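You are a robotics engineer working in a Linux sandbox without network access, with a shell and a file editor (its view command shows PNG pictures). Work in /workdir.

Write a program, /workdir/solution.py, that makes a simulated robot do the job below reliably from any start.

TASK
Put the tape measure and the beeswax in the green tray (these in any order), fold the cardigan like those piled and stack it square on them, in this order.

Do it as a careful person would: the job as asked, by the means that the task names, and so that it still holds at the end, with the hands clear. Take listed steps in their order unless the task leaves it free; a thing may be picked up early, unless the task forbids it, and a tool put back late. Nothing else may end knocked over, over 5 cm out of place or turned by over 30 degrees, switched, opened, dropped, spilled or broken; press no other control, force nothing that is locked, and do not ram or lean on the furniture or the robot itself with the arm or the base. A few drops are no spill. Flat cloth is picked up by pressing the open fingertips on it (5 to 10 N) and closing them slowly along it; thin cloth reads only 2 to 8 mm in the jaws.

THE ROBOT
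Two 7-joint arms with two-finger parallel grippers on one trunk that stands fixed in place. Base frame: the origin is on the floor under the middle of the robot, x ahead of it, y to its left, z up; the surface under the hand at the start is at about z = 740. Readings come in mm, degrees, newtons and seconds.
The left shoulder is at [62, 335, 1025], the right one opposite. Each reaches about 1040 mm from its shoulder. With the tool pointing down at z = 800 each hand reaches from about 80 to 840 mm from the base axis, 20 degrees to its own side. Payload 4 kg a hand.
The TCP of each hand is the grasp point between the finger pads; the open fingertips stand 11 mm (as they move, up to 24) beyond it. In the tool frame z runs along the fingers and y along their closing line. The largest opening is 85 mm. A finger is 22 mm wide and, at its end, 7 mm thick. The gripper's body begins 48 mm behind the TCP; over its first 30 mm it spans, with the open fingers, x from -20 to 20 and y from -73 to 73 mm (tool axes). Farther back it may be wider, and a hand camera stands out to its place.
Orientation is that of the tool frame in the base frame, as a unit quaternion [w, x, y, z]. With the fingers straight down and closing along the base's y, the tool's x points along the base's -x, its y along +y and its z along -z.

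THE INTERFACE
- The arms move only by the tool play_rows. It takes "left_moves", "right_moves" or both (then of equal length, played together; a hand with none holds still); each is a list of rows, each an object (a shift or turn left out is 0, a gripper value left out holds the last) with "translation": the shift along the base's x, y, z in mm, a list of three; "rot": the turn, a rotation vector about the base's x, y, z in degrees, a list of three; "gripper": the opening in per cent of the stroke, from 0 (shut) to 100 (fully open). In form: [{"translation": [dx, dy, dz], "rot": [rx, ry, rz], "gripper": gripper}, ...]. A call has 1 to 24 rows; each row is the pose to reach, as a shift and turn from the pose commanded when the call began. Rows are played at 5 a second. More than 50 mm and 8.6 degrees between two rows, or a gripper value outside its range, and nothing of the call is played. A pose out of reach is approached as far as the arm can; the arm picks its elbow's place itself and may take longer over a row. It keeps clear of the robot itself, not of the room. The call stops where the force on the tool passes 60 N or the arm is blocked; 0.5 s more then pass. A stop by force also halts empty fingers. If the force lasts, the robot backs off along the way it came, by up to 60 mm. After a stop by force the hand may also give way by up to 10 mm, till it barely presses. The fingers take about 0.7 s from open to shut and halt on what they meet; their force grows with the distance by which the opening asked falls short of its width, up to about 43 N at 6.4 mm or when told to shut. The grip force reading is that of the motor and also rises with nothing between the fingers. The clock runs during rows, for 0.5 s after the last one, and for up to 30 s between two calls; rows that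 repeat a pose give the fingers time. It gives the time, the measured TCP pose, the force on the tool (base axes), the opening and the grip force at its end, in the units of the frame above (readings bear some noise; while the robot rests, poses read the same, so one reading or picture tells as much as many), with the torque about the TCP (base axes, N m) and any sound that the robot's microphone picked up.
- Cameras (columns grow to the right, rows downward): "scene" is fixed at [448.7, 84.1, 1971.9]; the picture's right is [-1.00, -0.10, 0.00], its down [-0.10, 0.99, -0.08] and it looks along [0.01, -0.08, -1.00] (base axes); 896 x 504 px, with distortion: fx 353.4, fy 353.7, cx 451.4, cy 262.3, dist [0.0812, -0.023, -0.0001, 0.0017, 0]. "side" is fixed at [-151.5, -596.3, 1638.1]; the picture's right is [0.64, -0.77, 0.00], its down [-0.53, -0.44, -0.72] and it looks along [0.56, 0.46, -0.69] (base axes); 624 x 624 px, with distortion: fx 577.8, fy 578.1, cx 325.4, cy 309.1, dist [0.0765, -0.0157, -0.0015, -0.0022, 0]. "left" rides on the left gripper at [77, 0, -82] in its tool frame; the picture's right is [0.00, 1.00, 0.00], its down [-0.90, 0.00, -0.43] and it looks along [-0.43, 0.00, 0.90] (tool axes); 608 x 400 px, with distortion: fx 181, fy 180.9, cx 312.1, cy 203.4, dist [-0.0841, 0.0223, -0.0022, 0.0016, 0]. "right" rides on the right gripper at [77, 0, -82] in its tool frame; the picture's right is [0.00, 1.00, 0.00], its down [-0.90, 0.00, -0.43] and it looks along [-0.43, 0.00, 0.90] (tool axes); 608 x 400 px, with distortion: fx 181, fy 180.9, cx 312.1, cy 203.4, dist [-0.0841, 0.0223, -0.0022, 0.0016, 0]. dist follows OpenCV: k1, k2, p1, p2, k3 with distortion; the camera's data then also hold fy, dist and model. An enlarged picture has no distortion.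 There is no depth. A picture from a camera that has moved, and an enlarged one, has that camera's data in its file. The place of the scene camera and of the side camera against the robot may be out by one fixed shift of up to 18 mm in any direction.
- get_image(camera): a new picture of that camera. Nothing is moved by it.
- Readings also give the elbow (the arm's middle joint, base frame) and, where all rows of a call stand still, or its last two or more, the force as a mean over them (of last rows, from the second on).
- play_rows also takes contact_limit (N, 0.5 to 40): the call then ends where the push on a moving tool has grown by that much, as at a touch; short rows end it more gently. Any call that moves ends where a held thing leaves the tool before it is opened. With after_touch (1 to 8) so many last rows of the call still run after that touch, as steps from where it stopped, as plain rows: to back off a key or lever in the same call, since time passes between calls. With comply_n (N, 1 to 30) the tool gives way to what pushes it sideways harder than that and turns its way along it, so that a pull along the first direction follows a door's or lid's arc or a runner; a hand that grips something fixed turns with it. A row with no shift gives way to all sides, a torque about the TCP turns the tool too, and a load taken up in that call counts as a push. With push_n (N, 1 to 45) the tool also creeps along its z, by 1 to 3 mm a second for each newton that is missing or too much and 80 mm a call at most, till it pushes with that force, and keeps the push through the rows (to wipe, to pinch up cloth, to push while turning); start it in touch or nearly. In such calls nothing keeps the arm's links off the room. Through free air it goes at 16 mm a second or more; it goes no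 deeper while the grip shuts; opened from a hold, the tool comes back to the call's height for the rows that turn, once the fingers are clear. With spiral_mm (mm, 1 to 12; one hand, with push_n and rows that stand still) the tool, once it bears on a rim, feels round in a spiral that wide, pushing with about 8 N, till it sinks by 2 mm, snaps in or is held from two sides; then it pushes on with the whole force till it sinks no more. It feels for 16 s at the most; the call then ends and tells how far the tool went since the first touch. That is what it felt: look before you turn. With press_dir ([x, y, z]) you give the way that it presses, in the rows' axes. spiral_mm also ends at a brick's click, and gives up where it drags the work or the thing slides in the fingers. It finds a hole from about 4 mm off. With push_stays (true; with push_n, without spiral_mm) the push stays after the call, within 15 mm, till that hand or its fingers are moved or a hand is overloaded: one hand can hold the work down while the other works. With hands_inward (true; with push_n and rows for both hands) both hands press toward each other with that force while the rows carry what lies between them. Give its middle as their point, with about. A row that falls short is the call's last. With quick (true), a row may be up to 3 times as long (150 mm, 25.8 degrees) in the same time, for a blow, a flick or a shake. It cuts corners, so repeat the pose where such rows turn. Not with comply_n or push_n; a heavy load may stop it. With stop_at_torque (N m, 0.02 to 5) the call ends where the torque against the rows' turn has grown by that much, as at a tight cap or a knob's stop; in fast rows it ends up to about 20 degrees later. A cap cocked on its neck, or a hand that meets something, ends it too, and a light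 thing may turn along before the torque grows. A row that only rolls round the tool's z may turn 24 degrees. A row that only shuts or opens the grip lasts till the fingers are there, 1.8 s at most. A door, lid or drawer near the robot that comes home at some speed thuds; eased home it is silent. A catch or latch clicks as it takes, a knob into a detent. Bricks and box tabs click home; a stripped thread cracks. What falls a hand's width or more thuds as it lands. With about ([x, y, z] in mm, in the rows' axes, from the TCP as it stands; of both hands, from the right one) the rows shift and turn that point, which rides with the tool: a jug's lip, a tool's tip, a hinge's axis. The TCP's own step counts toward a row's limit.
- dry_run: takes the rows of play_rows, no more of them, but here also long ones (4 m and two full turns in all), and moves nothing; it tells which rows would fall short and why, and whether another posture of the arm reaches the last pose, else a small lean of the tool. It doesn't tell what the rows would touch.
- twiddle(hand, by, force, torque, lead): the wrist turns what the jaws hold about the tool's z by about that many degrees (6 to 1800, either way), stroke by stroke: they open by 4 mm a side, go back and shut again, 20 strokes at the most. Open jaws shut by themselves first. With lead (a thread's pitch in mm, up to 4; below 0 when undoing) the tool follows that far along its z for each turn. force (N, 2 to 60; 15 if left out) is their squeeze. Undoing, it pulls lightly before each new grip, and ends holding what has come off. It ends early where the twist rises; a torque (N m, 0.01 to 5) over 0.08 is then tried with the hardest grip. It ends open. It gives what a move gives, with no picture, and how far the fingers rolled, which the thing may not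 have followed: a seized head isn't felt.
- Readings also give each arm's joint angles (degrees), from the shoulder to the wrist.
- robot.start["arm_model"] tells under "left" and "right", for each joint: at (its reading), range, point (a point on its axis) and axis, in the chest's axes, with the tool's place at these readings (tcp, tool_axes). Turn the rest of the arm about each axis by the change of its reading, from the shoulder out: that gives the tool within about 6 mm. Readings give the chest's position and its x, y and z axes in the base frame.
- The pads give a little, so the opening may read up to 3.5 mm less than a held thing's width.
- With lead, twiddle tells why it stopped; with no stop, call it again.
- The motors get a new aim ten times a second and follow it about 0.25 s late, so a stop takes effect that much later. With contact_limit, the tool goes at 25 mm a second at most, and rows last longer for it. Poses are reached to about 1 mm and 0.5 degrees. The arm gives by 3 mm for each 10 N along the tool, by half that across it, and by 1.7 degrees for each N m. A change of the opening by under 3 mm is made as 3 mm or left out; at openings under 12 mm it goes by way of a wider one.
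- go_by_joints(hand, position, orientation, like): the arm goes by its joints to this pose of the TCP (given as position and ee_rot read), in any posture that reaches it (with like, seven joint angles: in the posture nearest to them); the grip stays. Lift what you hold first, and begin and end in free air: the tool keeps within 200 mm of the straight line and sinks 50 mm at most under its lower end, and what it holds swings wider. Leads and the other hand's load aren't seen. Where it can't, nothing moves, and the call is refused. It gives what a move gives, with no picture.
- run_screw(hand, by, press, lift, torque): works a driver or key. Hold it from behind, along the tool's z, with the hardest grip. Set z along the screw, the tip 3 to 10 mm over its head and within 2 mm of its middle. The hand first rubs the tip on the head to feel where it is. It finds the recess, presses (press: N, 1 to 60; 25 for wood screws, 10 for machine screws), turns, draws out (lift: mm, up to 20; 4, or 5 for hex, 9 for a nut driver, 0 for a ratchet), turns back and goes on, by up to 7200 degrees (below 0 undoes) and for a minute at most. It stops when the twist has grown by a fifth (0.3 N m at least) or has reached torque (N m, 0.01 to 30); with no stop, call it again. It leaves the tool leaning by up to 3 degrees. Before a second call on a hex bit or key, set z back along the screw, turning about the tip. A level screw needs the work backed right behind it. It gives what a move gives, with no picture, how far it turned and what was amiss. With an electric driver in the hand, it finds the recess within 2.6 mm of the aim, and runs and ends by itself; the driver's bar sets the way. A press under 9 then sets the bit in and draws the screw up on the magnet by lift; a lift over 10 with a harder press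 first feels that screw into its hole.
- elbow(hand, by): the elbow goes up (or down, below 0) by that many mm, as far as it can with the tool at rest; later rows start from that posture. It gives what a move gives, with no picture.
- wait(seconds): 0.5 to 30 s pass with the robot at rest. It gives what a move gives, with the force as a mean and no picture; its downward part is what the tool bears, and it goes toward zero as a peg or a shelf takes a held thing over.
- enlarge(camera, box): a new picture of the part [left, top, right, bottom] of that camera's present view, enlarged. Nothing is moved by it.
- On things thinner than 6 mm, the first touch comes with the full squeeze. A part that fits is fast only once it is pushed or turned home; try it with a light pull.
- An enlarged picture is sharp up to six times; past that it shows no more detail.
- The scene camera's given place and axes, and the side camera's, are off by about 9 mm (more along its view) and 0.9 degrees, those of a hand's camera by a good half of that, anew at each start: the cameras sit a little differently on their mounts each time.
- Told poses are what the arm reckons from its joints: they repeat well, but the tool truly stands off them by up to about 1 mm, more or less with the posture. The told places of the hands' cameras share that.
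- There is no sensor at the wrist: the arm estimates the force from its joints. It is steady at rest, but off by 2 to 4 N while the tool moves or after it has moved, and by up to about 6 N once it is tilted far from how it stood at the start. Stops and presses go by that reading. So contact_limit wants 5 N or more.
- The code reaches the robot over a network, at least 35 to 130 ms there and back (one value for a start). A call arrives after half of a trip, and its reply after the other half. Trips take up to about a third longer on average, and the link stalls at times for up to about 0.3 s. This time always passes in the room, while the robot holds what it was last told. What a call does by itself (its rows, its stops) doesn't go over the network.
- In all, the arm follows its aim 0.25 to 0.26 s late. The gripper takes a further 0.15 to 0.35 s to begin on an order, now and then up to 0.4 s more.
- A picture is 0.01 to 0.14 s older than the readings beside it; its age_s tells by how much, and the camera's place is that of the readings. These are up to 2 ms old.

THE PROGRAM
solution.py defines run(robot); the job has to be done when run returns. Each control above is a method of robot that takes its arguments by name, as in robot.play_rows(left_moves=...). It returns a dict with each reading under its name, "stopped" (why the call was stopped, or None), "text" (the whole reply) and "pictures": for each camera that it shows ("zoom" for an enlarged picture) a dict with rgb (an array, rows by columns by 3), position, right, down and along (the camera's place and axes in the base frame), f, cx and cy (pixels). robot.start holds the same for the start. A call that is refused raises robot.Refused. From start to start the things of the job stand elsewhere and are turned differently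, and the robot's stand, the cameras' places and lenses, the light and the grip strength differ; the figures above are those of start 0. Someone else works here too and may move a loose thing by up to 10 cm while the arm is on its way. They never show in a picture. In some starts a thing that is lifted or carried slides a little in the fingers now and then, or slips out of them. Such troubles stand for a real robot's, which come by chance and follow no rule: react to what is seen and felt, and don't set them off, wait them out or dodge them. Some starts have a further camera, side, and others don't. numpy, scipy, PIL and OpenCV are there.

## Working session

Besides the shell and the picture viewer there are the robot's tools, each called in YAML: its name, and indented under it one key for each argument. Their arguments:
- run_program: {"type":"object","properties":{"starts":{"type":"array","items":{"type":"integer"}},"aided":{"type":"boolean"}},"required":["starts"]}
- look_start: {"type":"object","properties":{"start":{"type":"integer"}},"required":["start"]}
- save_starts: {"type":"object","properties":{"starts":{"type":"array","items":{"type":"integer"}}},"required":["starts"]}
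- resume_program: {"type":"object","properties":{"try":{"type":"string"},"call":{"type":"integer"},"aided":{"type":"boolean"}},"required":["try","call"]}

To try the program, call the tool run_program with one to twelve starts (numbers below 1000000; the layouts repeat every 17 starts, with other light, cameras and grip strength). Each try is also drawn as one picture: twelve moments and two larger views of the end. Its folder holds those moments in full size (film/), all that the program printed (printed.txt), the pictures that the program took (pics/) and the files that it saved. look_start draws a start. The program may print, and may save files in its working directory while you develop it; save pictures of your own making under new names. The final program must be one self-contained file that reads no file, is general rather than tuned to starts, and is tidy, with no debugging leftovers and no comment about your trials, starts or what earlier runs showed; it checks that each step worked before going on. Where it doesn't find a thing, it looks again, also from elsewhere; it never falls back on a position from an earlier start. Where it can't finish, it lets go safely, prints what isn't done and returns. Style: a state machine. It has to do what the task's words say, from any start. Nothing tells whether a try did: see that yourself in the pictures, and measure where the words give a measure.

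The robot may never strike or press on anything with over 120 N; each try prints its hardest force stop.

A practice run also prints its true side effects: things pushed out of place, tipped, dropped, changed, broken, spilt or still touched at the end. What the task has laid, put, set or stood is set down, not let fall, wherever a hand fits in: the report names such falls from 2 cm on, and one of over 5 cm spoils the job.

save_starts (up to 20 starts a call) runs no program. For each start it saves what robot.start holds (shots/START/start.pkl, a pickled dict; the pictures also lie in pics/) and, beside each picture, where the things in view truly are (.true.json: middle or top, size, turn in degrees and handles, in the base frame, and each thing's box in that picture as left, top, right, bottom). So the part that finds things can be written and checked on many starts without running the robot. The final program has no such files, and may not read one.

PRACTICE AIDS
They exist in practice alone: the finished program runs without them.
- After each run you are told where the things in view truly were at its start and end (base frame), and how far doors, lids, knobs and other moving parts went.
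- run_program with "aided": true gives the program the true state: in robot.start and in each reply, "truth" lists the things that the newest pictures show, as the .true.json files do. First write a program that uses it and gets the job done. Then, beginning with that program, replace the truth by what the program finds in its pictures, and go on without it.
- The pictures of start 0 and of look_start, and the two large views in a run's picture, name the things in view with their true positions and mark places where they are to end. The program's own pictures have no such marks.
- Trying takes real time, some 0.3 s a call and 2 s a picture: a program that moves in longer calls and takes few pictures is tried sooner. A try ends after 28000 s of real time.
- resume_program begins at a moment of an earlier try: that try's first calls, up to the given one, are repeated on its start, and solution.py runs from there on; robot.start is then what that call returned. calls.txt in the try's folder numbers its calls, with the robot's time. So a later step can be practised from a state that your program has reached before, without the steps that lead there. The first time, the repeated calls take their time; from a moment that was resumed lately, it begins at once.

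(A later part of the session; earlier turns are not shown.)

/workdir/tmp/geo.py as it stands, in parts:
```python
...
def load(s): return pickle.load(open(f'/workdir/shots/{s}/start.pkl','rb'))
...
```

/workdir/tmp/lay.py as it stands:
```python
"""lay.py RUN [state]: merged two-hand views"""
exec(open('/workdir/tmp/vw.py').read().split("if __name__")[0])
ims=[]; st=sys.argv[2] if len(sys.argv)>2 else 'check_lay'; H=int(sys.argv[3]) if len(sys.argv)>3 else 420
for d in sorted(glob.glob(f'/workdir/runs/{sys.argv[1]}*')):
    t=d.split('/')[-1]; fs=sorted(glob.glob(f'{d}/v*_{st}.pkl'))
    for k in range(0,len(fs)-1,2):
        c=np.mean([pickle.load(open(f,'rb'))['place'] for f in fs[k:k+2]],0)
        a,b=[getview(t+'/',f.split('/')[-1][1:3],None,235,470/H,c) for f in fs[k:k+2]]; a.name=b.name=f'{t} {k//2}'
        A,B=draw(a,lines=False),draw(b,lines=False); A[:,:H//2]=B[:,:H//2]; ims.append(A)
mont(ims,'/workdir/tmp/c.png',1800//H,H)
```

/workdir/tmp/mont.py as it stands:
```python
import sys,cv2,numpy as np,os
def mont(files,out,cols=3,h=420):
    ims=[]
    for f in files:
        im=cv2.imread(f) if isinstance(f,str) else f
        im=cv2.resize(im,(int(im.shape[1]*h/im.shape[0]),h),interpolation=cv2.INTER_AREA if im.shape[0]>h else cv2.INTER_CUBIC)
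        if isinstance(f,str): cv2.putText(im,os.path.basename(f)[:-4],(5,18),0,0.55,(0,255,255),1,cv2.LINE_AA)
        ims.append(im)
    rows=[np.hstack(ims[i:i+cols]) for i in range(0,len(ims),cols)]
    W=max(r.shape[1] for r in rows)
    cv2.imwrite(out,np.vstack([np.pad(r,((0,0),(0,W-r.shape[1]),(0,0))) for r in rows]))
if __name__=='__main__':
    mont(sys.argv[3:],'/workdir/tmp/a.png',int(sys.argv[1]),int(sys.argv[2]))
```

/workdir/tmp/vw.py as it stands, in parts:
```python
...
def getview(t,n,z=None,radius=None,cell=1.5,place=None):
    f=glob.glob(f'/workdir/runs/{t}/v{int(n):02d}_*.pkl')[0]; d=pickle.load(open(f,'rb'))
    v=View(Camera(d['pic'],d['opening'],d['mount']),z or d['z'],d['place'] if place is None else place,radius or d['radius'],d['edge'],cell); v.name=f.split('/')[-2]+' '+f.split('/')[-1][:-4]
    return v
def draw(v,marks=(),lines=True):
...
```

View /workdir/tmp/b.png

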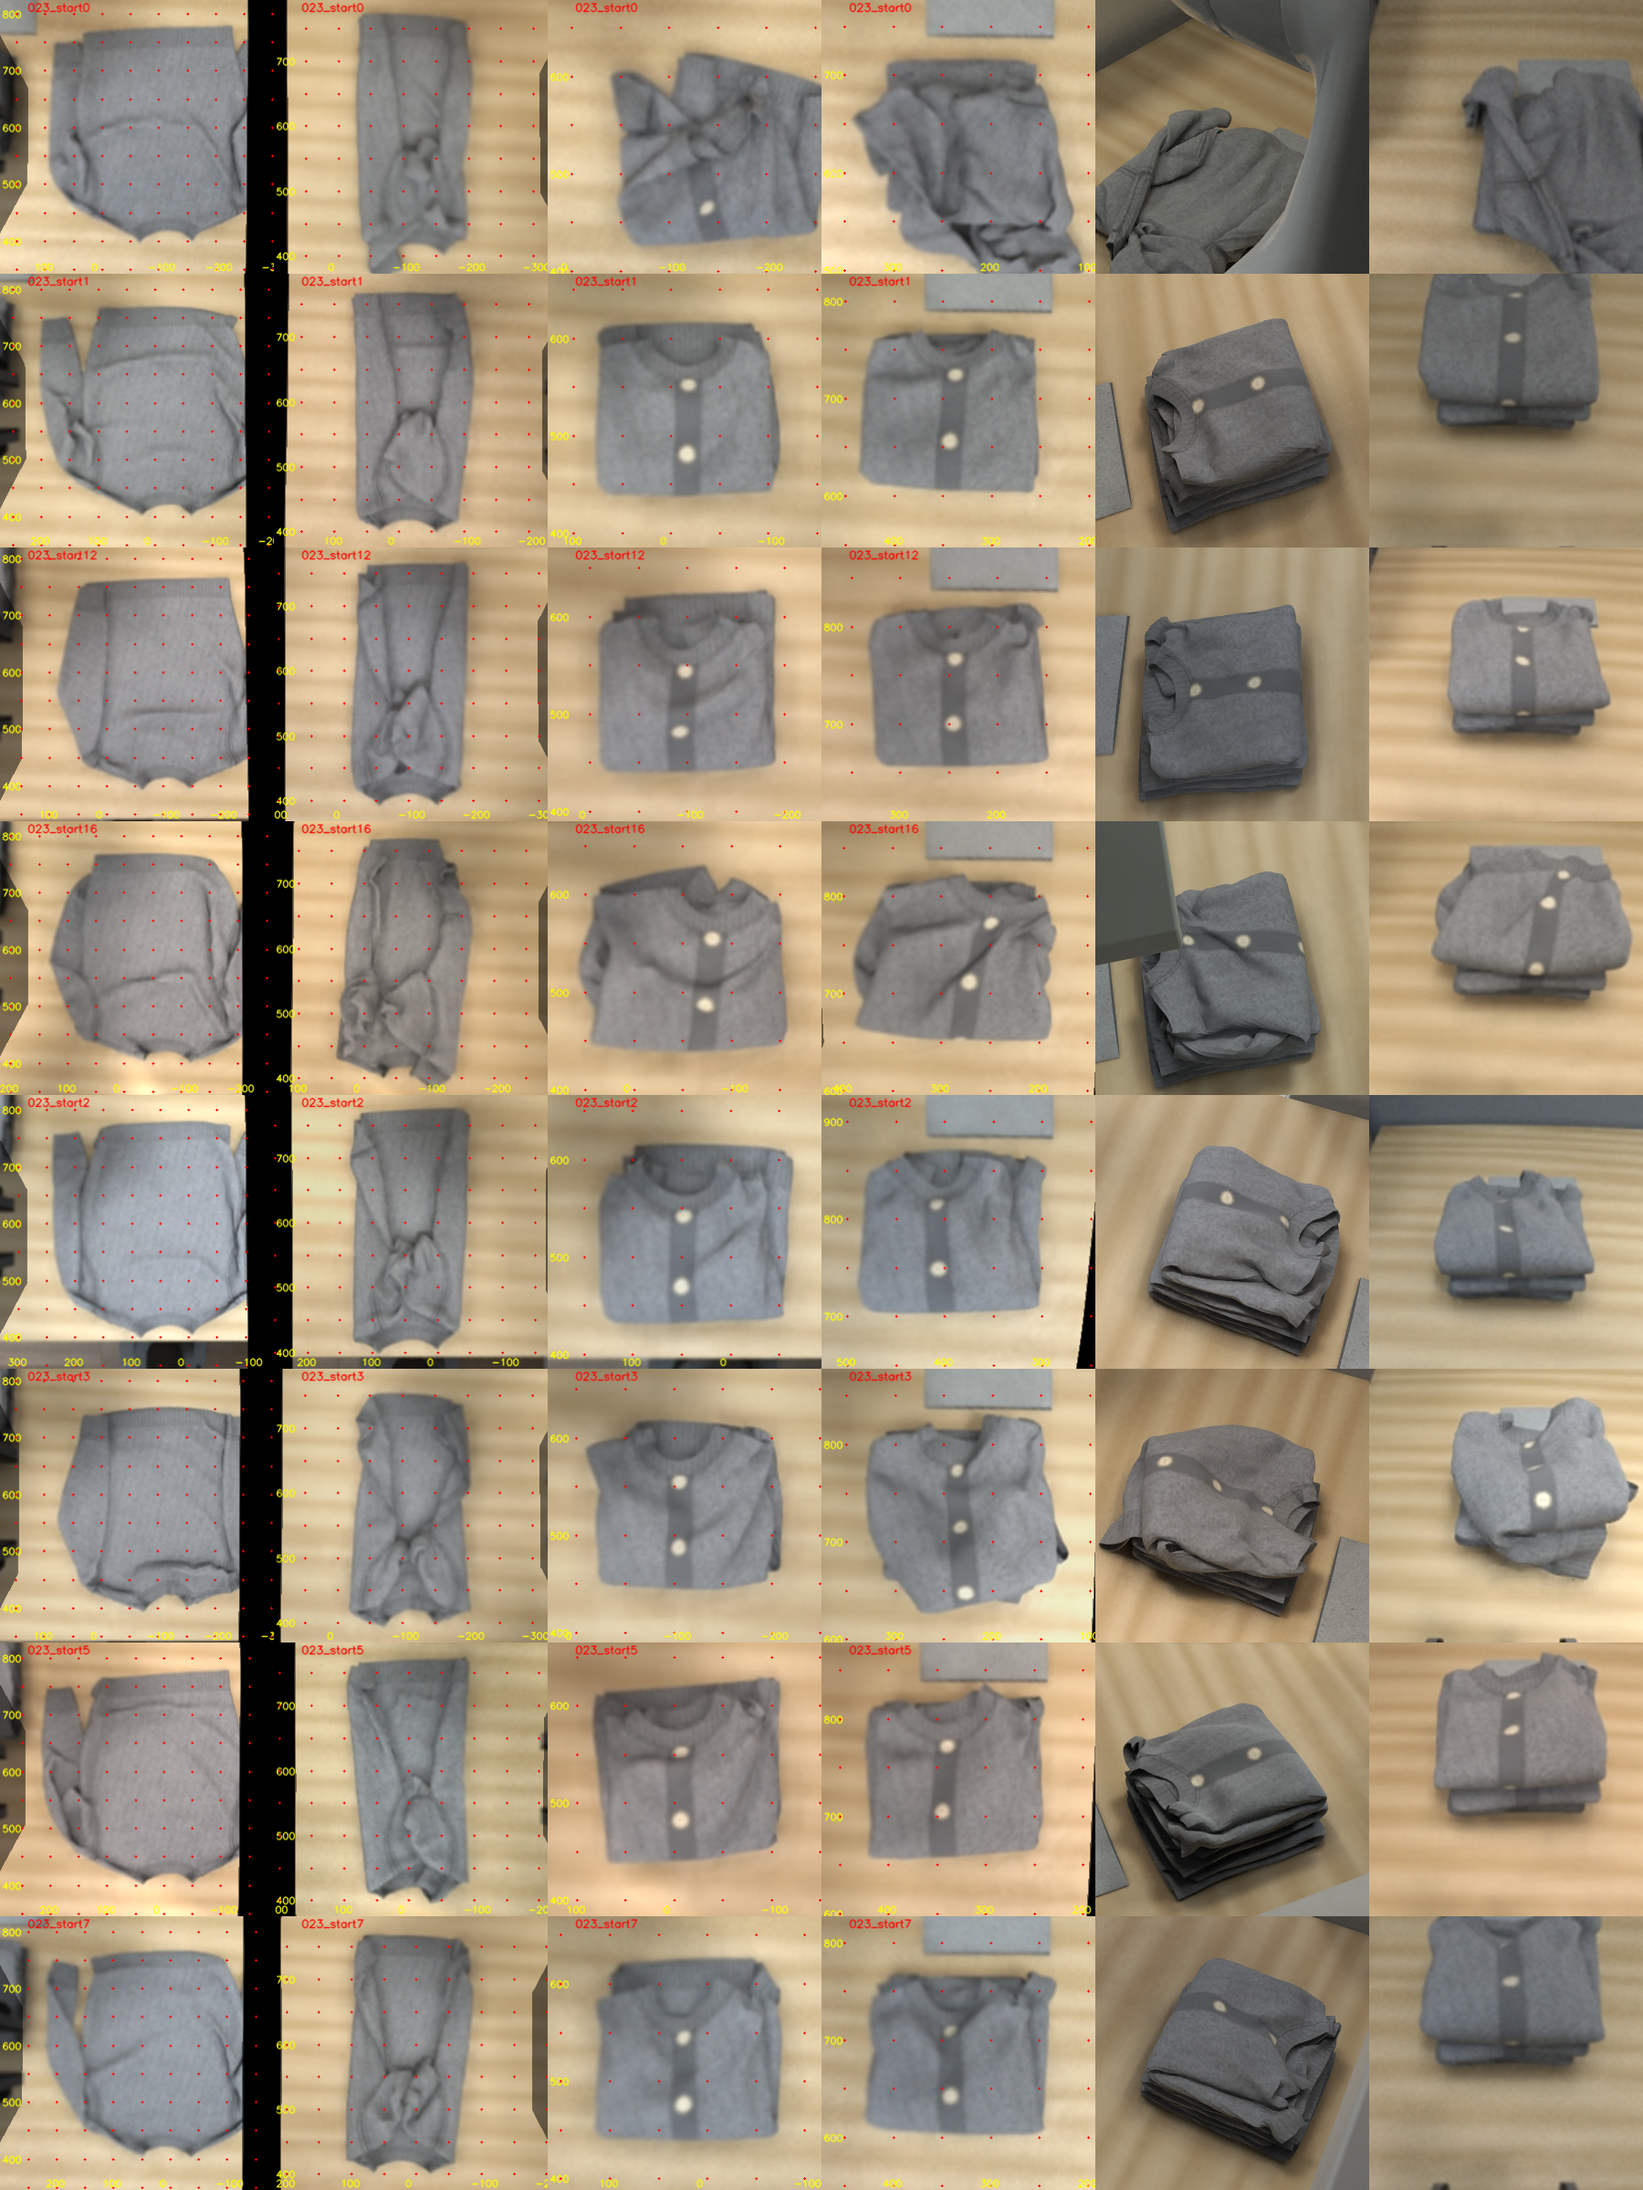

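```bash
cd /workdir && python3 tmp/lay.py 023 && cat dev/probe.py && sed -n '/STATE turn_over/,$p' runs/023_start1/log.txt | cut -c1-200
```

```text
_fold_over = fold_over
def fold_over(arms, hand, place, target, yaws, height, opening, further=lambda: 0):
    f = _J["job"].frame
    if f: note("  FOLD", hand, np.array(f.local(place)), np.array(f.local(target)), "frame", f.origin)
    def more():
        st = _J["state"]; _J["state"] = "held"
        m = further(); _J["state"] = st
        if m: note("  FURTHER", float(m))
        return m
    _fold_over(arms, hand, place, target, yaws, height, opening, more)
_outline = Job.outline
def _outline2(self, hand, aside):
    u, v = _outline(self, hand, aside)
    note("  EDGES L", *[int(v[abs(u - t) < 5].max(initial=0)) for t in range(30, 340, 50)], "R", *[int(-v[abs(u - t) < 5].min(initial=0)) for t in range(30, 340, 50)], "len %.0f %.0f" % (u.min(), u.max()))
    return u, v
Job.outline = _outline2
STATE turn_over call 65 t 83.3 real 141
    play t=85.8 n=9  | r [511. -48. 980.] miss 1 F[-1. -1.  1.] w51.8 gf0
  view v25_turn_over right [509.9   9.7   0. ] 744.0
    play t=87.1 n=2  | r [ 510.  -98. 1001.] miss 1 F[-2.  0.  1.] w51.8 gf0
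  view v26_turn_over right [510.7 -40.5   0. ] 744.0
    play t=89.8 n=6  | l [ 511.  119. 1000.] miss 2 F[ 0.  3. -2.] w85.3 gf0 | r [ 450. -280.  960.] miss 1 F[-0. -0.  1.] w51.8 gf0
  view v27_turn_over left [510.7  59.5   0. ] 744.0
    play t=93.3 n=10  | l [649. 157. 752.] miss 1 F[-2.  3. -1.] w38.2 gf0 | r [ 675. -111.  752.] miss 1 F[-2.  1.  1.] w38.2 gf0
    play t=95.9 n=10 ('push_n', 8.641578051595072)  | l [640. 147. 748.] miss 8 F[-1.  4.  7.] w3.2 gf22 | r [ 663. -103.  747.] miss 7 F[ 0. -2.  7.] w2.9 gf22
    play t=98.1 n=7  | l [577. 142. 944.] miss 7 F[-2.  3. -2.] w3.2 gf21 | r [ 600. -108.  944.] miss 7 F[-1.  0.  0.] w2.9 gf22
    play t=102.2 n=14  | l [ 800.  108. 1079.] miss 1 F[-2.  4. -4.] w2.9 gf22 | r [ 800. -143. 1081.] miss 1 F[-3. -0.  1.] w2.9 gf22
    play t=106.6 n=19  | l [460. 109. 754.] miss 1 F[-2.  4. -1.] w2.9 gf22 | r [ 460. -142.  753.] miss 1 F[-1.  1.  3.] w2.9 gf22
    play t=108.1 n=1  | l [460. 109. 754.] miss 0 F[-2.  4. -1.] w20.9 gf0 | r [ 460. -143.  754.] miss 0 F[-2.  1.  3.] w20.9 gf0
    play t=109.5 n=3  | l [429. 144. 831.] miss 1 F[-3.  5. -1.] w20.9 gf0 | r [ 430. -178.  830.] miss 0 F[-2. -1.  0.] w20.9 gf0
STATE check_lay call 78 t 109.5 real 346
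    play t=112.6 n=7  | r [ 592. -124. 1000.] miss 0 F[-2. -1.  0.] w20.9 gf0 | l [450. 273. 960.] miss 1 F[-2.  2. -0.] w20.9 gf0
  view v28_check_lay right [592.  -66.7 740. ] 744.0
    play t=115.5 n=6  | l [ 592.   91. 1000.] miss 0 F[-0.  2. -4.] w20.9 gf0 | r [ 451. -306.  960.] miss 1 F[-2. -1.  0.] w20.9 gf0
  view v29_check_lay left [592.   33.3 740. ] 744.0
STATE fold_sides call 82 t 115.5 real 355
    play t=116.4 n=1  | l [ 588.   90. 1000.] miss 1 F[-0.  2. -2.] w20.9 gf0
  view v30_fold_sides left [587.5  32.8 740. ] 744.0
  EDGES L 119 183 203 212 219 218 215 R 118 140 139 139 139 135 122 len 0 362
  FOLD left [331. 191.] [65. 40.] frame [407.5 -17.2   0. ]
    play t=118.9 n=8  | l [738. 174. 747.] miss 1 F[-2.  2. -2.] w33.8 gf0
    play t=121.5 n=10 ('push_n', 7.5)  | l [727. 173. 744.] miss 4 F[1. 3. 7.] w2.9 gf22
    play t=124.5 n=12  | l [470.  23. 749.] miss 8 F[ 0.  0. -2.] w2.9 gf21
    play t=125.7 n=1  | l [470.  23. 749.] miss 0 F[ 0.  0. -2.] w24.5 gf0
    play t=127.0 n=3  | l [410.  19. 819.] miss 1 F[-1.  2. -1.] w24.8 gf0
STATE fold_sides call 89 t 127.0 real 430
    play t=129.5 n=8  | l [ 588.   90. 1000.] miss 0 F[ 0.  2. -2.] w24.8 gf0
  view v31_fold_sides left [587.5  32.8 740. ] 744.0
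  EDGES L 117 182 201 146 144 138 128 R 119 139 139 139 139 135 123 len -2 362
  FOLD left [112. 183.] [104. -15.] frame [407.5 -17.2   0. ]
    play t=132.8 n=13  | l [520. 166. 748.] miss 0 F[-2.  2.  0.] w41.8 gf0
    play t=135.4 n=10 ('push_n', 7.693110999781006)  | l [521. 149. 746.] miss 3 F[-1.  4.  8.] w6.5 gf2
    play t=138.2 n=10  | l [510. -33. 752.] miss 4 F[ 1.  1. -0.] w3.6 gf22
  view v32_held left [567.5 -17.2 740. ] 754.0
  FURTHER -4.0
    play t=139.7 n=1  | l [510. -33. 752.] miss 0 F[ 0.  0. -1.] w24.8 gf0
    play t=141.6 n=3  | l [460. -43. 821.] miss 2 F[-1.  1.  0.] w24.8 gf0
STATE fold_sides call 97 t 141.6 real 602
    play t=144.6 n=11  | l [ 588.   90. 1001.] miss 1 F[-1.  1. -2.] w24.8 gf0
  view v33_fold_sides left [587.5  32.8 740. ] 744.0
  EDGES L 74 75 77 80 81 84 86 R 121 139 137 137 137 135 123 len -2 362
STATE fold_sides call 99 t 144.6 real 610
    play t=147.3 n=6  | r [ 587. -125. 1001.] miss 1 F[-1.  0.  1.] w20.9 gf0 | l [450. 272. 960.] miss 1 F[ 0.  2. -1.] w24.8 gf0
  view v34_fold_sides right [587.5 -67.2 740. ] 744.0
  EDGES L 77 77 79 82 83 85 88 R 117 179 207 216 218 217 210 len 0 362
  FOLD right [ 334.  -186.5] [ 65. -40.] frame [407.5 -17.2   0. ]
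    play t=150.5 n=8  | r [ 741. -203.  748.] miss 1 F[-1.  0.  0.] w33.8 gf0
    play t=153.1 n=10 ('push_n', 7.601142731392104)  | r [ 730. -203.  744.] miss 5 F[ 0. -1.  7.] w2.5 gf22
    play t=156.2 n=12  | r [470. -57. 749.] miss 7 F[-2.  1.  2.] w2.5 gf22
    play t=158.4 n=1  | r [470. -58. 749.] miss 1 F[-2.  0.  1.] w25.6 gf0
    play t=159.6 n=3  | r [411. -52. 819.] miss 1 F[-3.  1. -1.] w25.6 gf0
STATE fold_sides call 106 t 159.6 real 753
    play t=161.8 n=8  | r [ 587. -124. 1000.] miss 1 F[-1.  1.  1.] w25.6 gf0
  view v35_fold_sides right [587.5 -67.2 740. ] 744.0
  EDGES L 76 77 79 82 83 85 88 R 122 185 206 144 135 135 121 len 0 362
  FOLD right [ 112.  -187.5] [104.   19.5] frame [407.5 -17.2   0. ]
    play t=165.2 n=13  | r [ 519. -205.  747.] miss 1 F[-1.  0.  2.] w42.5 gf0
    play t=167.8 n=10 ('push_n', 8.997761029106622)  | r [ 521. -188.  745.] miss 3 F[-1. -3.  8.] w5.8 gf2
    play t=170.4 n=10  | r [510.   3. 753.] miss 3 F[-2. -0.  4.] w3.2 gf22
  view v36_held right [567.5 -17.2 740. ] 754.0
  FURTHER -1.0
    play t=171.7 n=1  | r [510.   3. 752.] miss 0 F[-2. -0.  3.] w24.8 gf0
    play t=172.9 n=3  | r [459.  13. 821.] miss 2 F[-2. -1. -0.] w25.2 gf0
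STATE fold_sides call 114 t 172.9 real 876
    play t=175.7 n=11  | r [ 588. -125. 1000.] miss 1 F[-1.  0. -1.] w25.2 gf0
  view v37_fold_sides right [587.5 -67.2 740. ] 744.0
  EDGES L 85 85 85 85 85 86 88 R 72 78 84 90 93 100 120 len 0 363
  FOLD right [ 315.  -119.5] [315.  -52.5] frame [407.5 -17.2   0. ]
    play t=179.0 n=13  | r [ 723. -137.  749.] miss 1 F[-2. -0.  1.] w33.8 gf0
    play t=181.8 n=10 ('push_n', 8.68695862170343)  | r [ 724. -123.  745.] miss 4 F[-1. -2.  8.] w2.5 gf21
    play t=183.8 n=7  | r [721. -69. 752.] miss 4 F[-2. -1.  2.] w2.5 gf22
    play t=185.2 n=1  | r [721. -69. 751.] miss 1 F[-3. -1.  2.] w25.2 gf0
    play t=186.5 n=3  | r [671. -59. 821.] miss 1 F[-2.  1.  1.] w25.2 gf0
STATE fold_sides call 121 t 186.5 real 978
    play t=189.4 n=11  | r [ 588. -125.  999.] miss 1 F[-1. -1.  0.] w25.2 gf0
  view v38_fold_sides right [587.5 -67.2 740. ] 744.0
  EDGES L 85 83 83 85 85 86 88 R 72 78 85 91 94 90 82 len 0 362
STATE fold_in_half call 123 t 189.4 real 983
    play t=190.6 n=2  | r [ 587.  -73. 1000.] miss 1 F[-3. -0.  2.] w25.2 gf0 | l [450. 323. 960.] miss 0 F[-1.  2. -2.] w24.8 gf0
  view v39_fold_in_half right [587.5 -17.2 740. ] 744.0
  EDGES L 82 82 82 84 82 84 87 R 73 79 86 92 94 91 83 len 0 360
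    play t=193.9 n=9  | l [429.  55. 752.] miss 0 F[-3.  2. -0.] w41.8 gf0 | r [429. -83. 752.] miss 1 F[-0.  1.  1.] w42.5 gf0
    play t=196.6 n=10 ('push_n', 8.16930141285714)  | l [443.  47. 750.] miss 3 F[-4.  4.  9.] w6.8 gf2 | r [443. -73. 749.] miss 4 F[-2. -1.  9.] w5.8 gf3
    play t=197.9 n=1  | l [424.  46. 756.] miss 4 F[-0.  1. -0.] w3.6 gf22 | r [424. -73. 755.] miss 5 F[-0.  0.  0.] w3.6 gf22
    play t=201.6 n=15  | l [480.  51. 889.] miss 1 F[-2.  4. -1.] w3.2 gf21 | r [480. -78. 889.] miss 0 F[-2.  0. -2.] w3.6 gf22
  view v40_fold_in_half left [610.  -13.4 740. ] 744.0
    play t=203.9 n=8  | l [577.  51. 759.] miss 1 F[-3.  4.  2.] w3.2 gf21 | r [578. -78. 759.] miss 1 F[-2.  0.  1.] w3.6 gf22
    play t=205.1 n=1  | l [577.  52. 758.] miss 1 F[-3.  4.  1.] w21.2 gf0 | r [577. -79. 759.] miss 1 F[-1.  0.  0.] w20.5 gf0
    play t=207.0 n=3  | l [606.  86. 834.] miss 1 F[-4.  4.  1.] w21.2 gf0 | r [ 608. -113.  835.] miss 1 F[-0.  0. -1.] w20.5 gf0
STATE stack call 133 t 207.0 real 1206
    play t=209.2 n=8  | l [675. 394. 981.] miss 1 F[-1.  0. -2.] w21.2 gf0
  view v41_stack left [675.  336.5 790. ] 790.0
    play t=211.3 n=3  | l [578. 393. 949.] miss 2 F[-2.  2.  0.] w21.2 gf0
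  view v42_stack left [576.4 337.1   0. ] 790.0
    play t=213.4 n=3  | l [691. 396. 951.] miss 2 F[-1.  2. -2.] w21.2 gf0
  view v43_stack left [691.4 337.1   0. ] 790.0
    play t=216.9 n=9  | l [526.  43. 940.] miss 0 F[-2.  4.  0.] w21.2 gf0 | r [ 450. -354.  960.] miss 1 F[-1. -0.  0.] w20.5 gf0
  view v44_stack left [526.5 -13.4   0. ] 750.0
    play t=219.7 n=10  | l [592.  44. 752.] miss 1 F[-1.  2. -0.] w56.5 gf0 | r [594. -78. 752.] miss 1 F[-1. -1.  1.] w56.9 gf0
    play t=223.1 n=10 ('push_n', 9.251738345196975)  | l [573.  36. 753.] miss 5 F[ 2.  1. 10.] w7.9 gf19 | r [572. -70. 752.] miss 3 F[-3. -2. 10.] w6.8 gf15
    play t=225.7 n=7  | l [479.  40. 878.] miss 8 F[-2.  3. -2.] w7.2 gf17 | r [481. -74. 878.] miss 7 F[-2.  1.  0.] w5.0 gf22
  view v45_stack left [572.5 -17.2   0. ] 744.0
    play t=227.1 n=3  | l [482.  39. 960.] miss 1 F[-2.  2. -1.] w7.2 gf17 | r [481. -74. 961.] miss 2 F[-2.  1.  0.] w5.0 gf22
    play t=230.2 n=12  | l [605. 390. 950.] miss 0 F[-3.  2. -4.] w7.2 gf17 | r [606. 279. 950.] miss 2 F[-2.  0.  0.] w5.0 gf22
    play t=233.4 n=12  | l [739. 391. 805.] miss 6 F[-7.  5.  6.] w7.6 gf18 | r [739. 280. 808.] miss 9 F[-6. -1.  7.] w5.0 gf22
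    play t=235.2 n=6  | l [762. 395. 801.] miss 4 F[-2.  3.  2.] w56.5 gf1 | r [763. 275. 807.] miss 2 F[-3. -0.  8.] w57.6 gf1
    play t=237.2 n=3  | l [763. 431. 899.] miss 2 F[-3.  3. -2.] w56.2 gf0 | r [762. 239. 900.] miss 7 F[-2. -1.  1.] w56.5 gf0
STATE check_stack call 150 t 237.2 real 1619
    play t=240.7 n=11  | l [687. 392. 978.] miss 2 F[-1.  2. -0.] w56.2 gf0 | r [ 450. -150.  960.] miss 0 F[-1.  1.  0.] w56.5 gf0
  view v46_check_stack left [688.2 334.7   0. ] 804.8
STATE put_away call 152 t 240.7 real 1623
    play t=243.2 n=8  | r [ 656. -428.  979.] miss 1 F[-0. -0.  0.] w56.5 gf0
  view v47_put_away right [ 655.8 -369.9    0. ] 764.0
    play t=244.9 n=1  | r [ 656. -426.  979.] miss 1 F[-0.  0.  0.] w56.5 gf0
  view v48_put_away right [ 656.2 -369.9    0. ] 752.0
  tray [ 656.2 -369.9    0. ] 2.2
STATE put_away call 156 t 244.9 real 1630
    play t=245.8 n=1  | r [ 656. -427.  980.] miss 0 F[-1.  1.  0.] w56.5 gf0
  view v49_put_away right [ 656.2 -369.9    0. ] 764.0
    play t=246.7 n=1  | r [ 656. -427.  980.] miss 0 F[ 0. -0.  0.] w56.5 gf0
  view v50_put_away right [ 655.9 -370.1    0. ] 752.0
  tray [ 655.9 -370.1    0. ] 1.8
    play t=250.3 n=13  | l [459. 354. 901.] miss 1 F[-2.  2. -1.] w56.2 gf0
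TRUTH {'name': 'grey cardigan', 'centre': [677.0, 341.0, 808.0], 'corners': [[613.0, 422.0, 812.0], [605.0, 259.0, 814.0], [758.0, 265.0, 794.0], [764.0, 426.0, 799.0]], 'top_z': 832.0, 'own_corners':
TRUTH {'name': 'folded cardigan', 'centre': [690.0, 334.0, 778.0], 'size': [184.0, 183.0, 26.0], 'yaw': -89.0, 'tilt': 0, 'foot_top_z': [766.0, 791.0]}
TRUTH {'name': 'folded cardigan', 'centre': [696.0, 342.0, 753.0], 'size': [184.0, 183.0, 26.0], 'yaw': -91.0, 'tilt': 0, 'foot_top_z': [739.0, 767.0]}
    play t=261.9 n=15  | l [560. 393. 927.] miss 1 F[-1.  2. -1.] w20.2 gf0 | r [561.  25. 926.] miss 1 F[0. 0. 1.] w20.5 gf0
    play t=265.6 n=15  | l [628. 397. 804.] miss 10 F[-3.  1. 14.] w22.3 gf2 | r [626. 275. 805.] miss 11 F[-3.  0. 11.] w20.9 gf0
    play t=267.1 n=3 stopped in row 3 (left hand): the held thing left the tool; the commanded pose is now the measured one | l [626. 397. 865.] miss 10 F[-1.  4. -1.] w19.1 gf0 | r [625. 272. 866.] m
Traceback (most recent call last):
  File "solution.py", line 1106, in run
    try: _finish(job, robot)
         ~~~~~~~^^^^^^^^^^^^
  File "solution.py", line 1092, in _finish
    if "_pat" in globals() and job.stacked: _J["state"] = "patted"; _pat(job, robot)
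                                                                    ~~~~^^^^^^^^^^^^
  File "solution.py", line 1004, in _pat
    arms.move({h: [arms.shifted(h, 70 * Z)] for h in HANDS}, 25)
    ~~~~~~~~~^^^^^^^^^^^^^^^^^^^^^^^^^^^^^^^^^^^^^^^^^^^^^^^^^^^
  File "solution.py", line 152, in move
    if self._play({hand: [rows[hand][i] for i in part] for hand in rows}, **options):
       ~~~~~~~~~~^^^^^^^^^^^^^^^^^^^^^^^^^^^^^^^^^^^^^^^^^^^^^^^^^^^^^^^^^^^^^^^^^^^
  File "solution.py", line 1031, in _play2
    return _play(self, rows, **o)
  File "solution.py", line 234, in _play
    raise Trouble(f"the arm was stopped: {stopped}")
<run_path>.Trouble: the arm was stopped: stopped in row 3 (left hand): the held thing left the tool; the commanded pose is now the measured one

END call 166 t 267.1 real 1705
```

View /workdir/tmp/c.png

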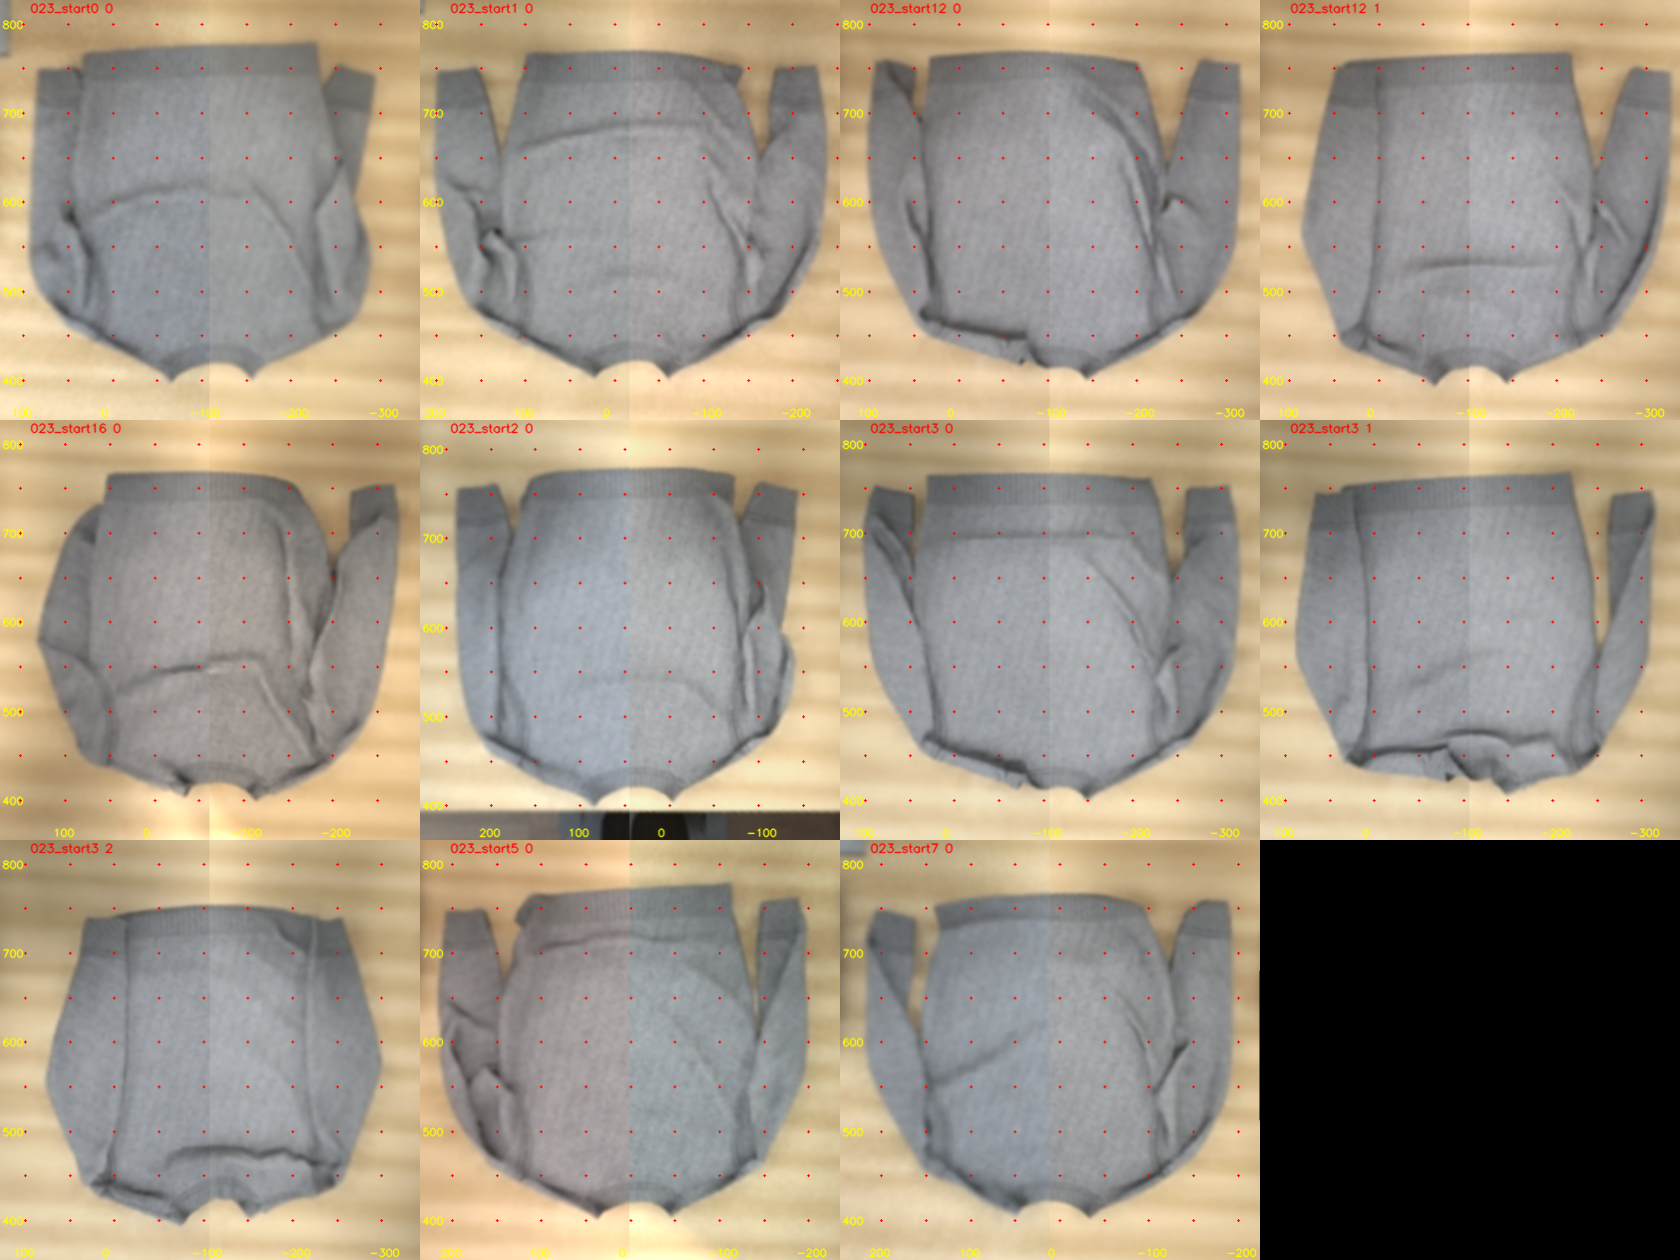

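```bash
cd /workdir && for s in 3 12 0 7 5 2; do echo == $s; sed -n '/STATE turn_over/,/STATE check_lay/p' runs/023_start$s/log.txt | grep -v view | sed -n '5,8p' | cut -c1-200; done; python3 tmp/lay.py 023 turn_over; python3 - <<'E'
exec(open('/workdir/tmp/vw.py').read().split("if __name__")[0])
ims=[]
for t in ('023_start3','023_start12','023_start7','023_start0'):
    fs=sorted(glob.glob(f'/workdir/runs/{t}/v*_turn_over.pkl'))
    v=getview(t+'/',fs[-1].split('/')[-1][1:3],None,300,600/450)
    L=[l for l in open(f'/workdir/runs/{t}/log.txt')]
    i=[k for k,l in enumerate(L) if l.startswith('STATE turn_over')][-1]
    import re
    P=[l for l in L[i:i+12] if 'play' in l][3:5]
    marks=[[float(x) for x in m.split()][:2] for l in P for m in re.findall(r'[lr] \[([^\]]*)\]',l)]
    ims.append(draw(v,marks))
mont(ims,'/workdir/tmp/a.png',4,450)
E
```

```text
== 3
    play t=91.5 n=10  | l [709.  48. 752.] miss 2 F[2. 0. 0.] w38.1 gf0 | r [ 716. -222.  752.] miss 2 F[2. 2. 1.] w38.1 gf0
    play t=94.2 n=10 ('push_n', 7.709465210028863)  | l [700.  38. 747.] miss 8 F[3. 1. 8.] w4.1 gf4 | r [ 706. -213.  747.] miss 8 F[ 3. -1.  8.] w3.0 gf26
    play t=97.0 n=7  | l [636.  36. 942.] miss 9 F[ 2. -0. -0.] w4.1 gf4 | r [ 643. -213.  942.] miss 9 F[ 0.  3. -1.] w3.0 gf26
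    play t=101.0 n=13  | l [ 801.   19. 1081.] miss 1 F[-1. -1. -0.] w4.1 gf3 | r [ 801. -232. 1081.] miss 1 F[1. 2. 0.] w3.0 gf26
== 12
    play t=89.8 n=10  | l [706.  51. 752.] miss 1 F[-0.  1.  1.] w38.0 gf0 | r [ 718. -220.  753.] miss 2 F[2. 0. 1.] w38.0 gf0
    play t=92.3 n=10 ('push_n', 8.606921429556948)  | l [697.  41. 746.] miss 9 F[2. 3. 8.] w2.9 gf32 | r [ 708. -211.  747.] miss 8 F[ 2. -1.  8.] w2.9 gf31
    play t=95.2 n=7  | l [633.  36. 942.] miss 9 F[ 1. -0. -1.] w2.9 gf32 | r [ 645. -212.  941.] miss 9 F[2. 0. 0.] w2.9 gf31
    play t=98.3 n=13  | l [ 800.   24. 1080.] miss 0 F[ 0.  1. -2.] w2.9 gf32 | r [ 800. -227. 1080.] miss 0 F[4. 1. 1.] w2.9 gf32
== 0
    play t=94.2 n=9  | l [604.  51. 751.] miss 2 F[-2.  2.  0.] w38.5 gf0 | r [ 618. -220.  753.] miss 2 F[2. 0. 2.] w38.5 gf0
    play t=96.8 n=10 ('push_n', 8.845651005289737)  | l [595.  41. 747.] miss 7 F[1. 4. 8.] w2.8 gf43 | r [ 606. -212.  747.] miss 8 F[ 2. -1.  8.] w2.5 gf15
    play t=98.8 n=7  | l [532.  38. 944.] miss 6 F[-2.  1. -0.] w2.8 gf43 | r [ 544. -214.  946.] miss 5 F[ 2. -1.  3.] w2.5 gf14
    play t=102.4 n=15  | l [ 802.   18. 1081.] miss 1 F[-2.  2.  0.] w2.8 gf42 | r [ 801. -235. 1082.] miss 0 F[ 3. -0.  2.] w2.0 gf14
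== 7
    play t=86.4 n=9  | l [672. 136. 752.] miss 2 F[ 2. -1.  2.] w38.1 gf0 | r [ 653. -134.  753.] miss 1 F[1. 0. 1.] w38.4 gf0
    play t=88.9 n=10 ('push_n', 8.98462264556571)  | l [661. 128. 747.] miss 7 F[2. 2. 9.] w2.8 gf24 | r [ 643. -123.  747.] miss 8 F[ 2. -2.  8.] w2.8 gf24
    play t=91.7 n=7  | l [599. 131. 944.] miss 7 F[ 2. -3.  4.] w2.8 gf24 | r [ 580. -118.  944.] miss 7 F[ 0. -2. -0.] w2.8 gf24
    play t=95.8 n=14  | l [ 800.  137. 1082.] miss 1 F[ 2. -2.  3.] w2.5 gf24 | r [ 800. -114. 1080.] miss 1 F[ 1. -0. -1.] w2.8 gf23
== 5
    play t=91.6 n=11  | l [698. 159. 752.] miss 1 F[-2.  1.  0.] w38.1 gf0 | r [ 730. -110.  752.] miss 0 F[-0.  0.  3.] w38.1 gf0
    play t=94.2 n=10 ('push_n', 10.02784568284879)  | l [690. 148. 747.] miss 8 F[-0.  4.  8.] w2.7 gf21 | r [ 719. -103.  748.] miss 6 F[ 0. -2. 10.] w3.3 gf24
    play t=97.0 n=7  | l [628. 140. 941.] miss 9 F[-3.  1. -2.] w2.7 gf22 | r [ 655. -109.  943.] miss 8 F[1. 1. 1.] w2.7 gf25
    play t=101.0 n=13  | l [ 802.  129. 1083.] miss 2 F[-2.  2. -3.] w2.7 gf21 | r [ 802. -125. 1082.] miss 1 F[0. 0. 2.] w2.7 gf25
== 2
    play t=89.7 n=12  | l [753. 206. 752.] miss 0 F[-1. -0.  1.] w38.5 gf0 | r [776. -64. 752.] miss 1 F[-1. -0.  6.] w37.6 gf0
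    play t=92.3 n=10 ('push_n', 12.911907072989088)  | l [745. 196. 747.] miss 8 F[-1.  3. 12.] w2.9 gf32 | r [765. -55. 747.] miss 7 F[ 2. -5. 11.] w2.9 gf39
    play t=95.1 n=7  | l [683. 190. 939.] miss 12 F[-1. -1.  1.] w2.9 gf32 | r [701. -57. 941.] miss 10 F[-2. -2.  3.] w2.9 gf40
    play t=98.8 n=12  | l [ 805.  170. 1080.] miss 1 F[-2.  1.  1.] w2.9 gf31 | r [ 806.  -82. 1081.] miss 1 F[-2. -3.  3.] w2.9 gf40
```

View /workdir/tmp/a.png

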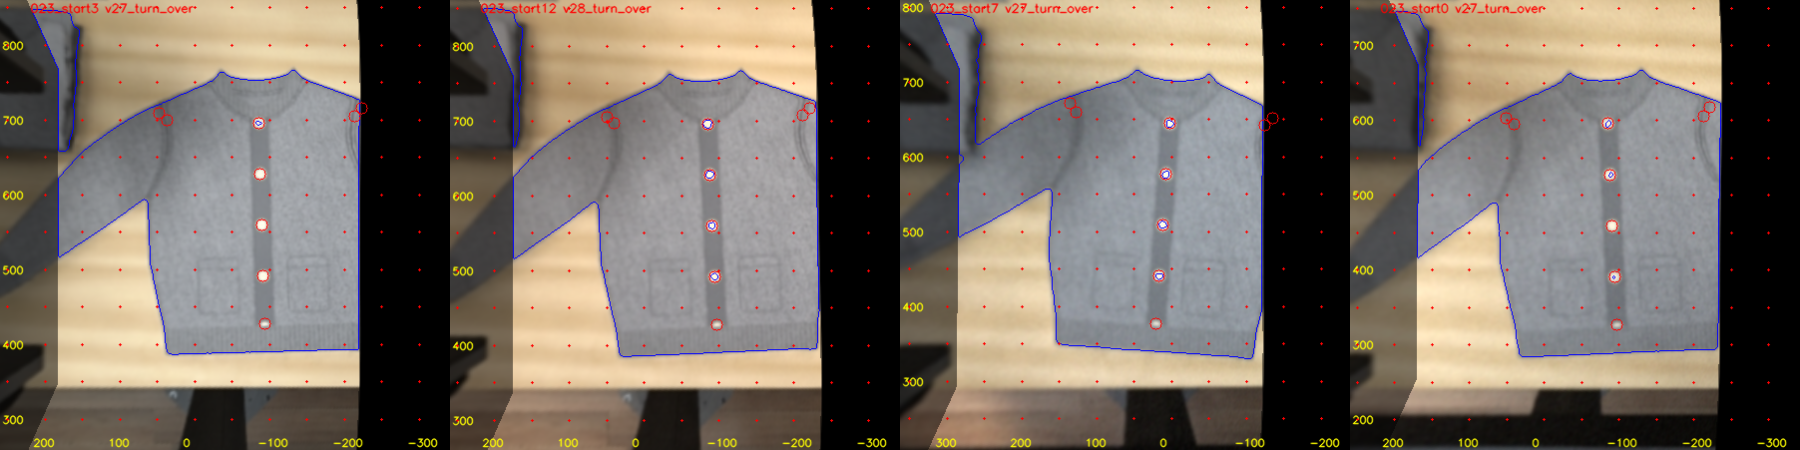

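```bash
cd /workdir && grep -A8 "FOLD left \[3" runs/023_start0/log.txt | head -9 | cut -c1-160; grep -B1 -A7 "FOLD right \[ 3" runs/023_start16/log.txt | head -10 | cut -c1-160; python3 - <<'E'
exec(open('/workdir/tmp/vw.py').read().split("if __name__")[0])
ims=[]
for t in ('023_start0','023_start1','023_start2','023_start7','023_start5','023_start16'):
    fs=sorted(glob.glob(f'/workdir/runs/{t}/v*_fold_sides.pkl'))
    n=[f.split('/')[-1][1:3] for f in fs]
    hands=[pickle.load(open(f,'rb'))['place'][1] for f in fs]
    k=[i for i in range(len(fs)) if hands[i]<hands[0]-50][0]
    for i in (1,k+1):
        ims.append(draw(getview(t+'/',n[i],None,225,450/300),lines=False))
for t in ('023_start0','023_start1','023_start2','023_start3','023_start12','023_start16'):
    fs=sorted(glob.glob(f'/workdir/runs/{t}/v*_stack.pkl')); fs=[f for f in fs if 'check' not in f]
    ims.append(draw(getview(t+'/',fs[-1].split('/')[-1][1:3],None,160,320/300),lines=True))
mont(ims,'/workdir/tmp/a.png',6,300)
E
```

```text
  FOLD left [334.  170.9] [65. 40.] frame [ 404.5 -110.3    0. ]
    play t=118.1 n=8  | l [739.  61. 749.] miss 1 F[-1.  2. -0.] w33.5 gf0
    play t=120.7 n=10 ('push_n', 7.932284470246734)  | l [727.  59. 748.] miss 4 F[2. 2. 7.] w2.8 gf6
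    play t=123.8 n=12  | l [467. -71. 749.] miss 7 F[0. 0. 0.] w2.8 gf6
    play t=125.2 n=1  | l [467. -71. 749.] miss 0 F[1. 1. 1.] w24.8 gf0
    play t=126.4 n=3  | l [407. -74. 819.] miss 1 F[ 1.  1. -0.] w24.8 gf0
STATE fold_sides call 89 t 126.4 real 424
    play t=129.4 n=8  | l [ 585.   -4. 1000.] miss 1 F[-2.  1. -0.] w24.8 gf0
  view v31_fold_sides left [584.5 -60.3 740. ] 744.0
  EDGES L 112 106 104 100 95 86 79 R 123 164 180 189 196 199 198 len -2 363
  FOLD right [ 337.  -174.9] [ 65. -40.] frame [406. -71.   0.]
    play t=251.0 n=8  | r [ 743. -246.  748.] miss 1 F[-1. -1. -0.] w34.4 gf0
    play t=253.6 n=10 ('push_n', 7.5)  | r [ 730. -245.  743.] miss 5 F[ 2. -1.  7.] w2.4 gf42
    play t=256.6 n=12  | r [ 468. -112.  751.] miss 6 F[ 0.  0. -1.] w2.4 gf42
    play t=257.7 n=1  | r [ 468. -112.  751.] miss 0 F[ 0. -0.  0.] w25.2 gf0
    play t=259.0 n=3  | r [ 410. -107.  821.] miss 0 F[0. 0. 3.] w25.2 gf0
STATE fold_sides call 148 t 259.0 real 1387
    play t=262.0 n=8  | r [ 586. -177. 1000.] miss 1 F[-2.  0.  1.] w25.2 gf0
--
```

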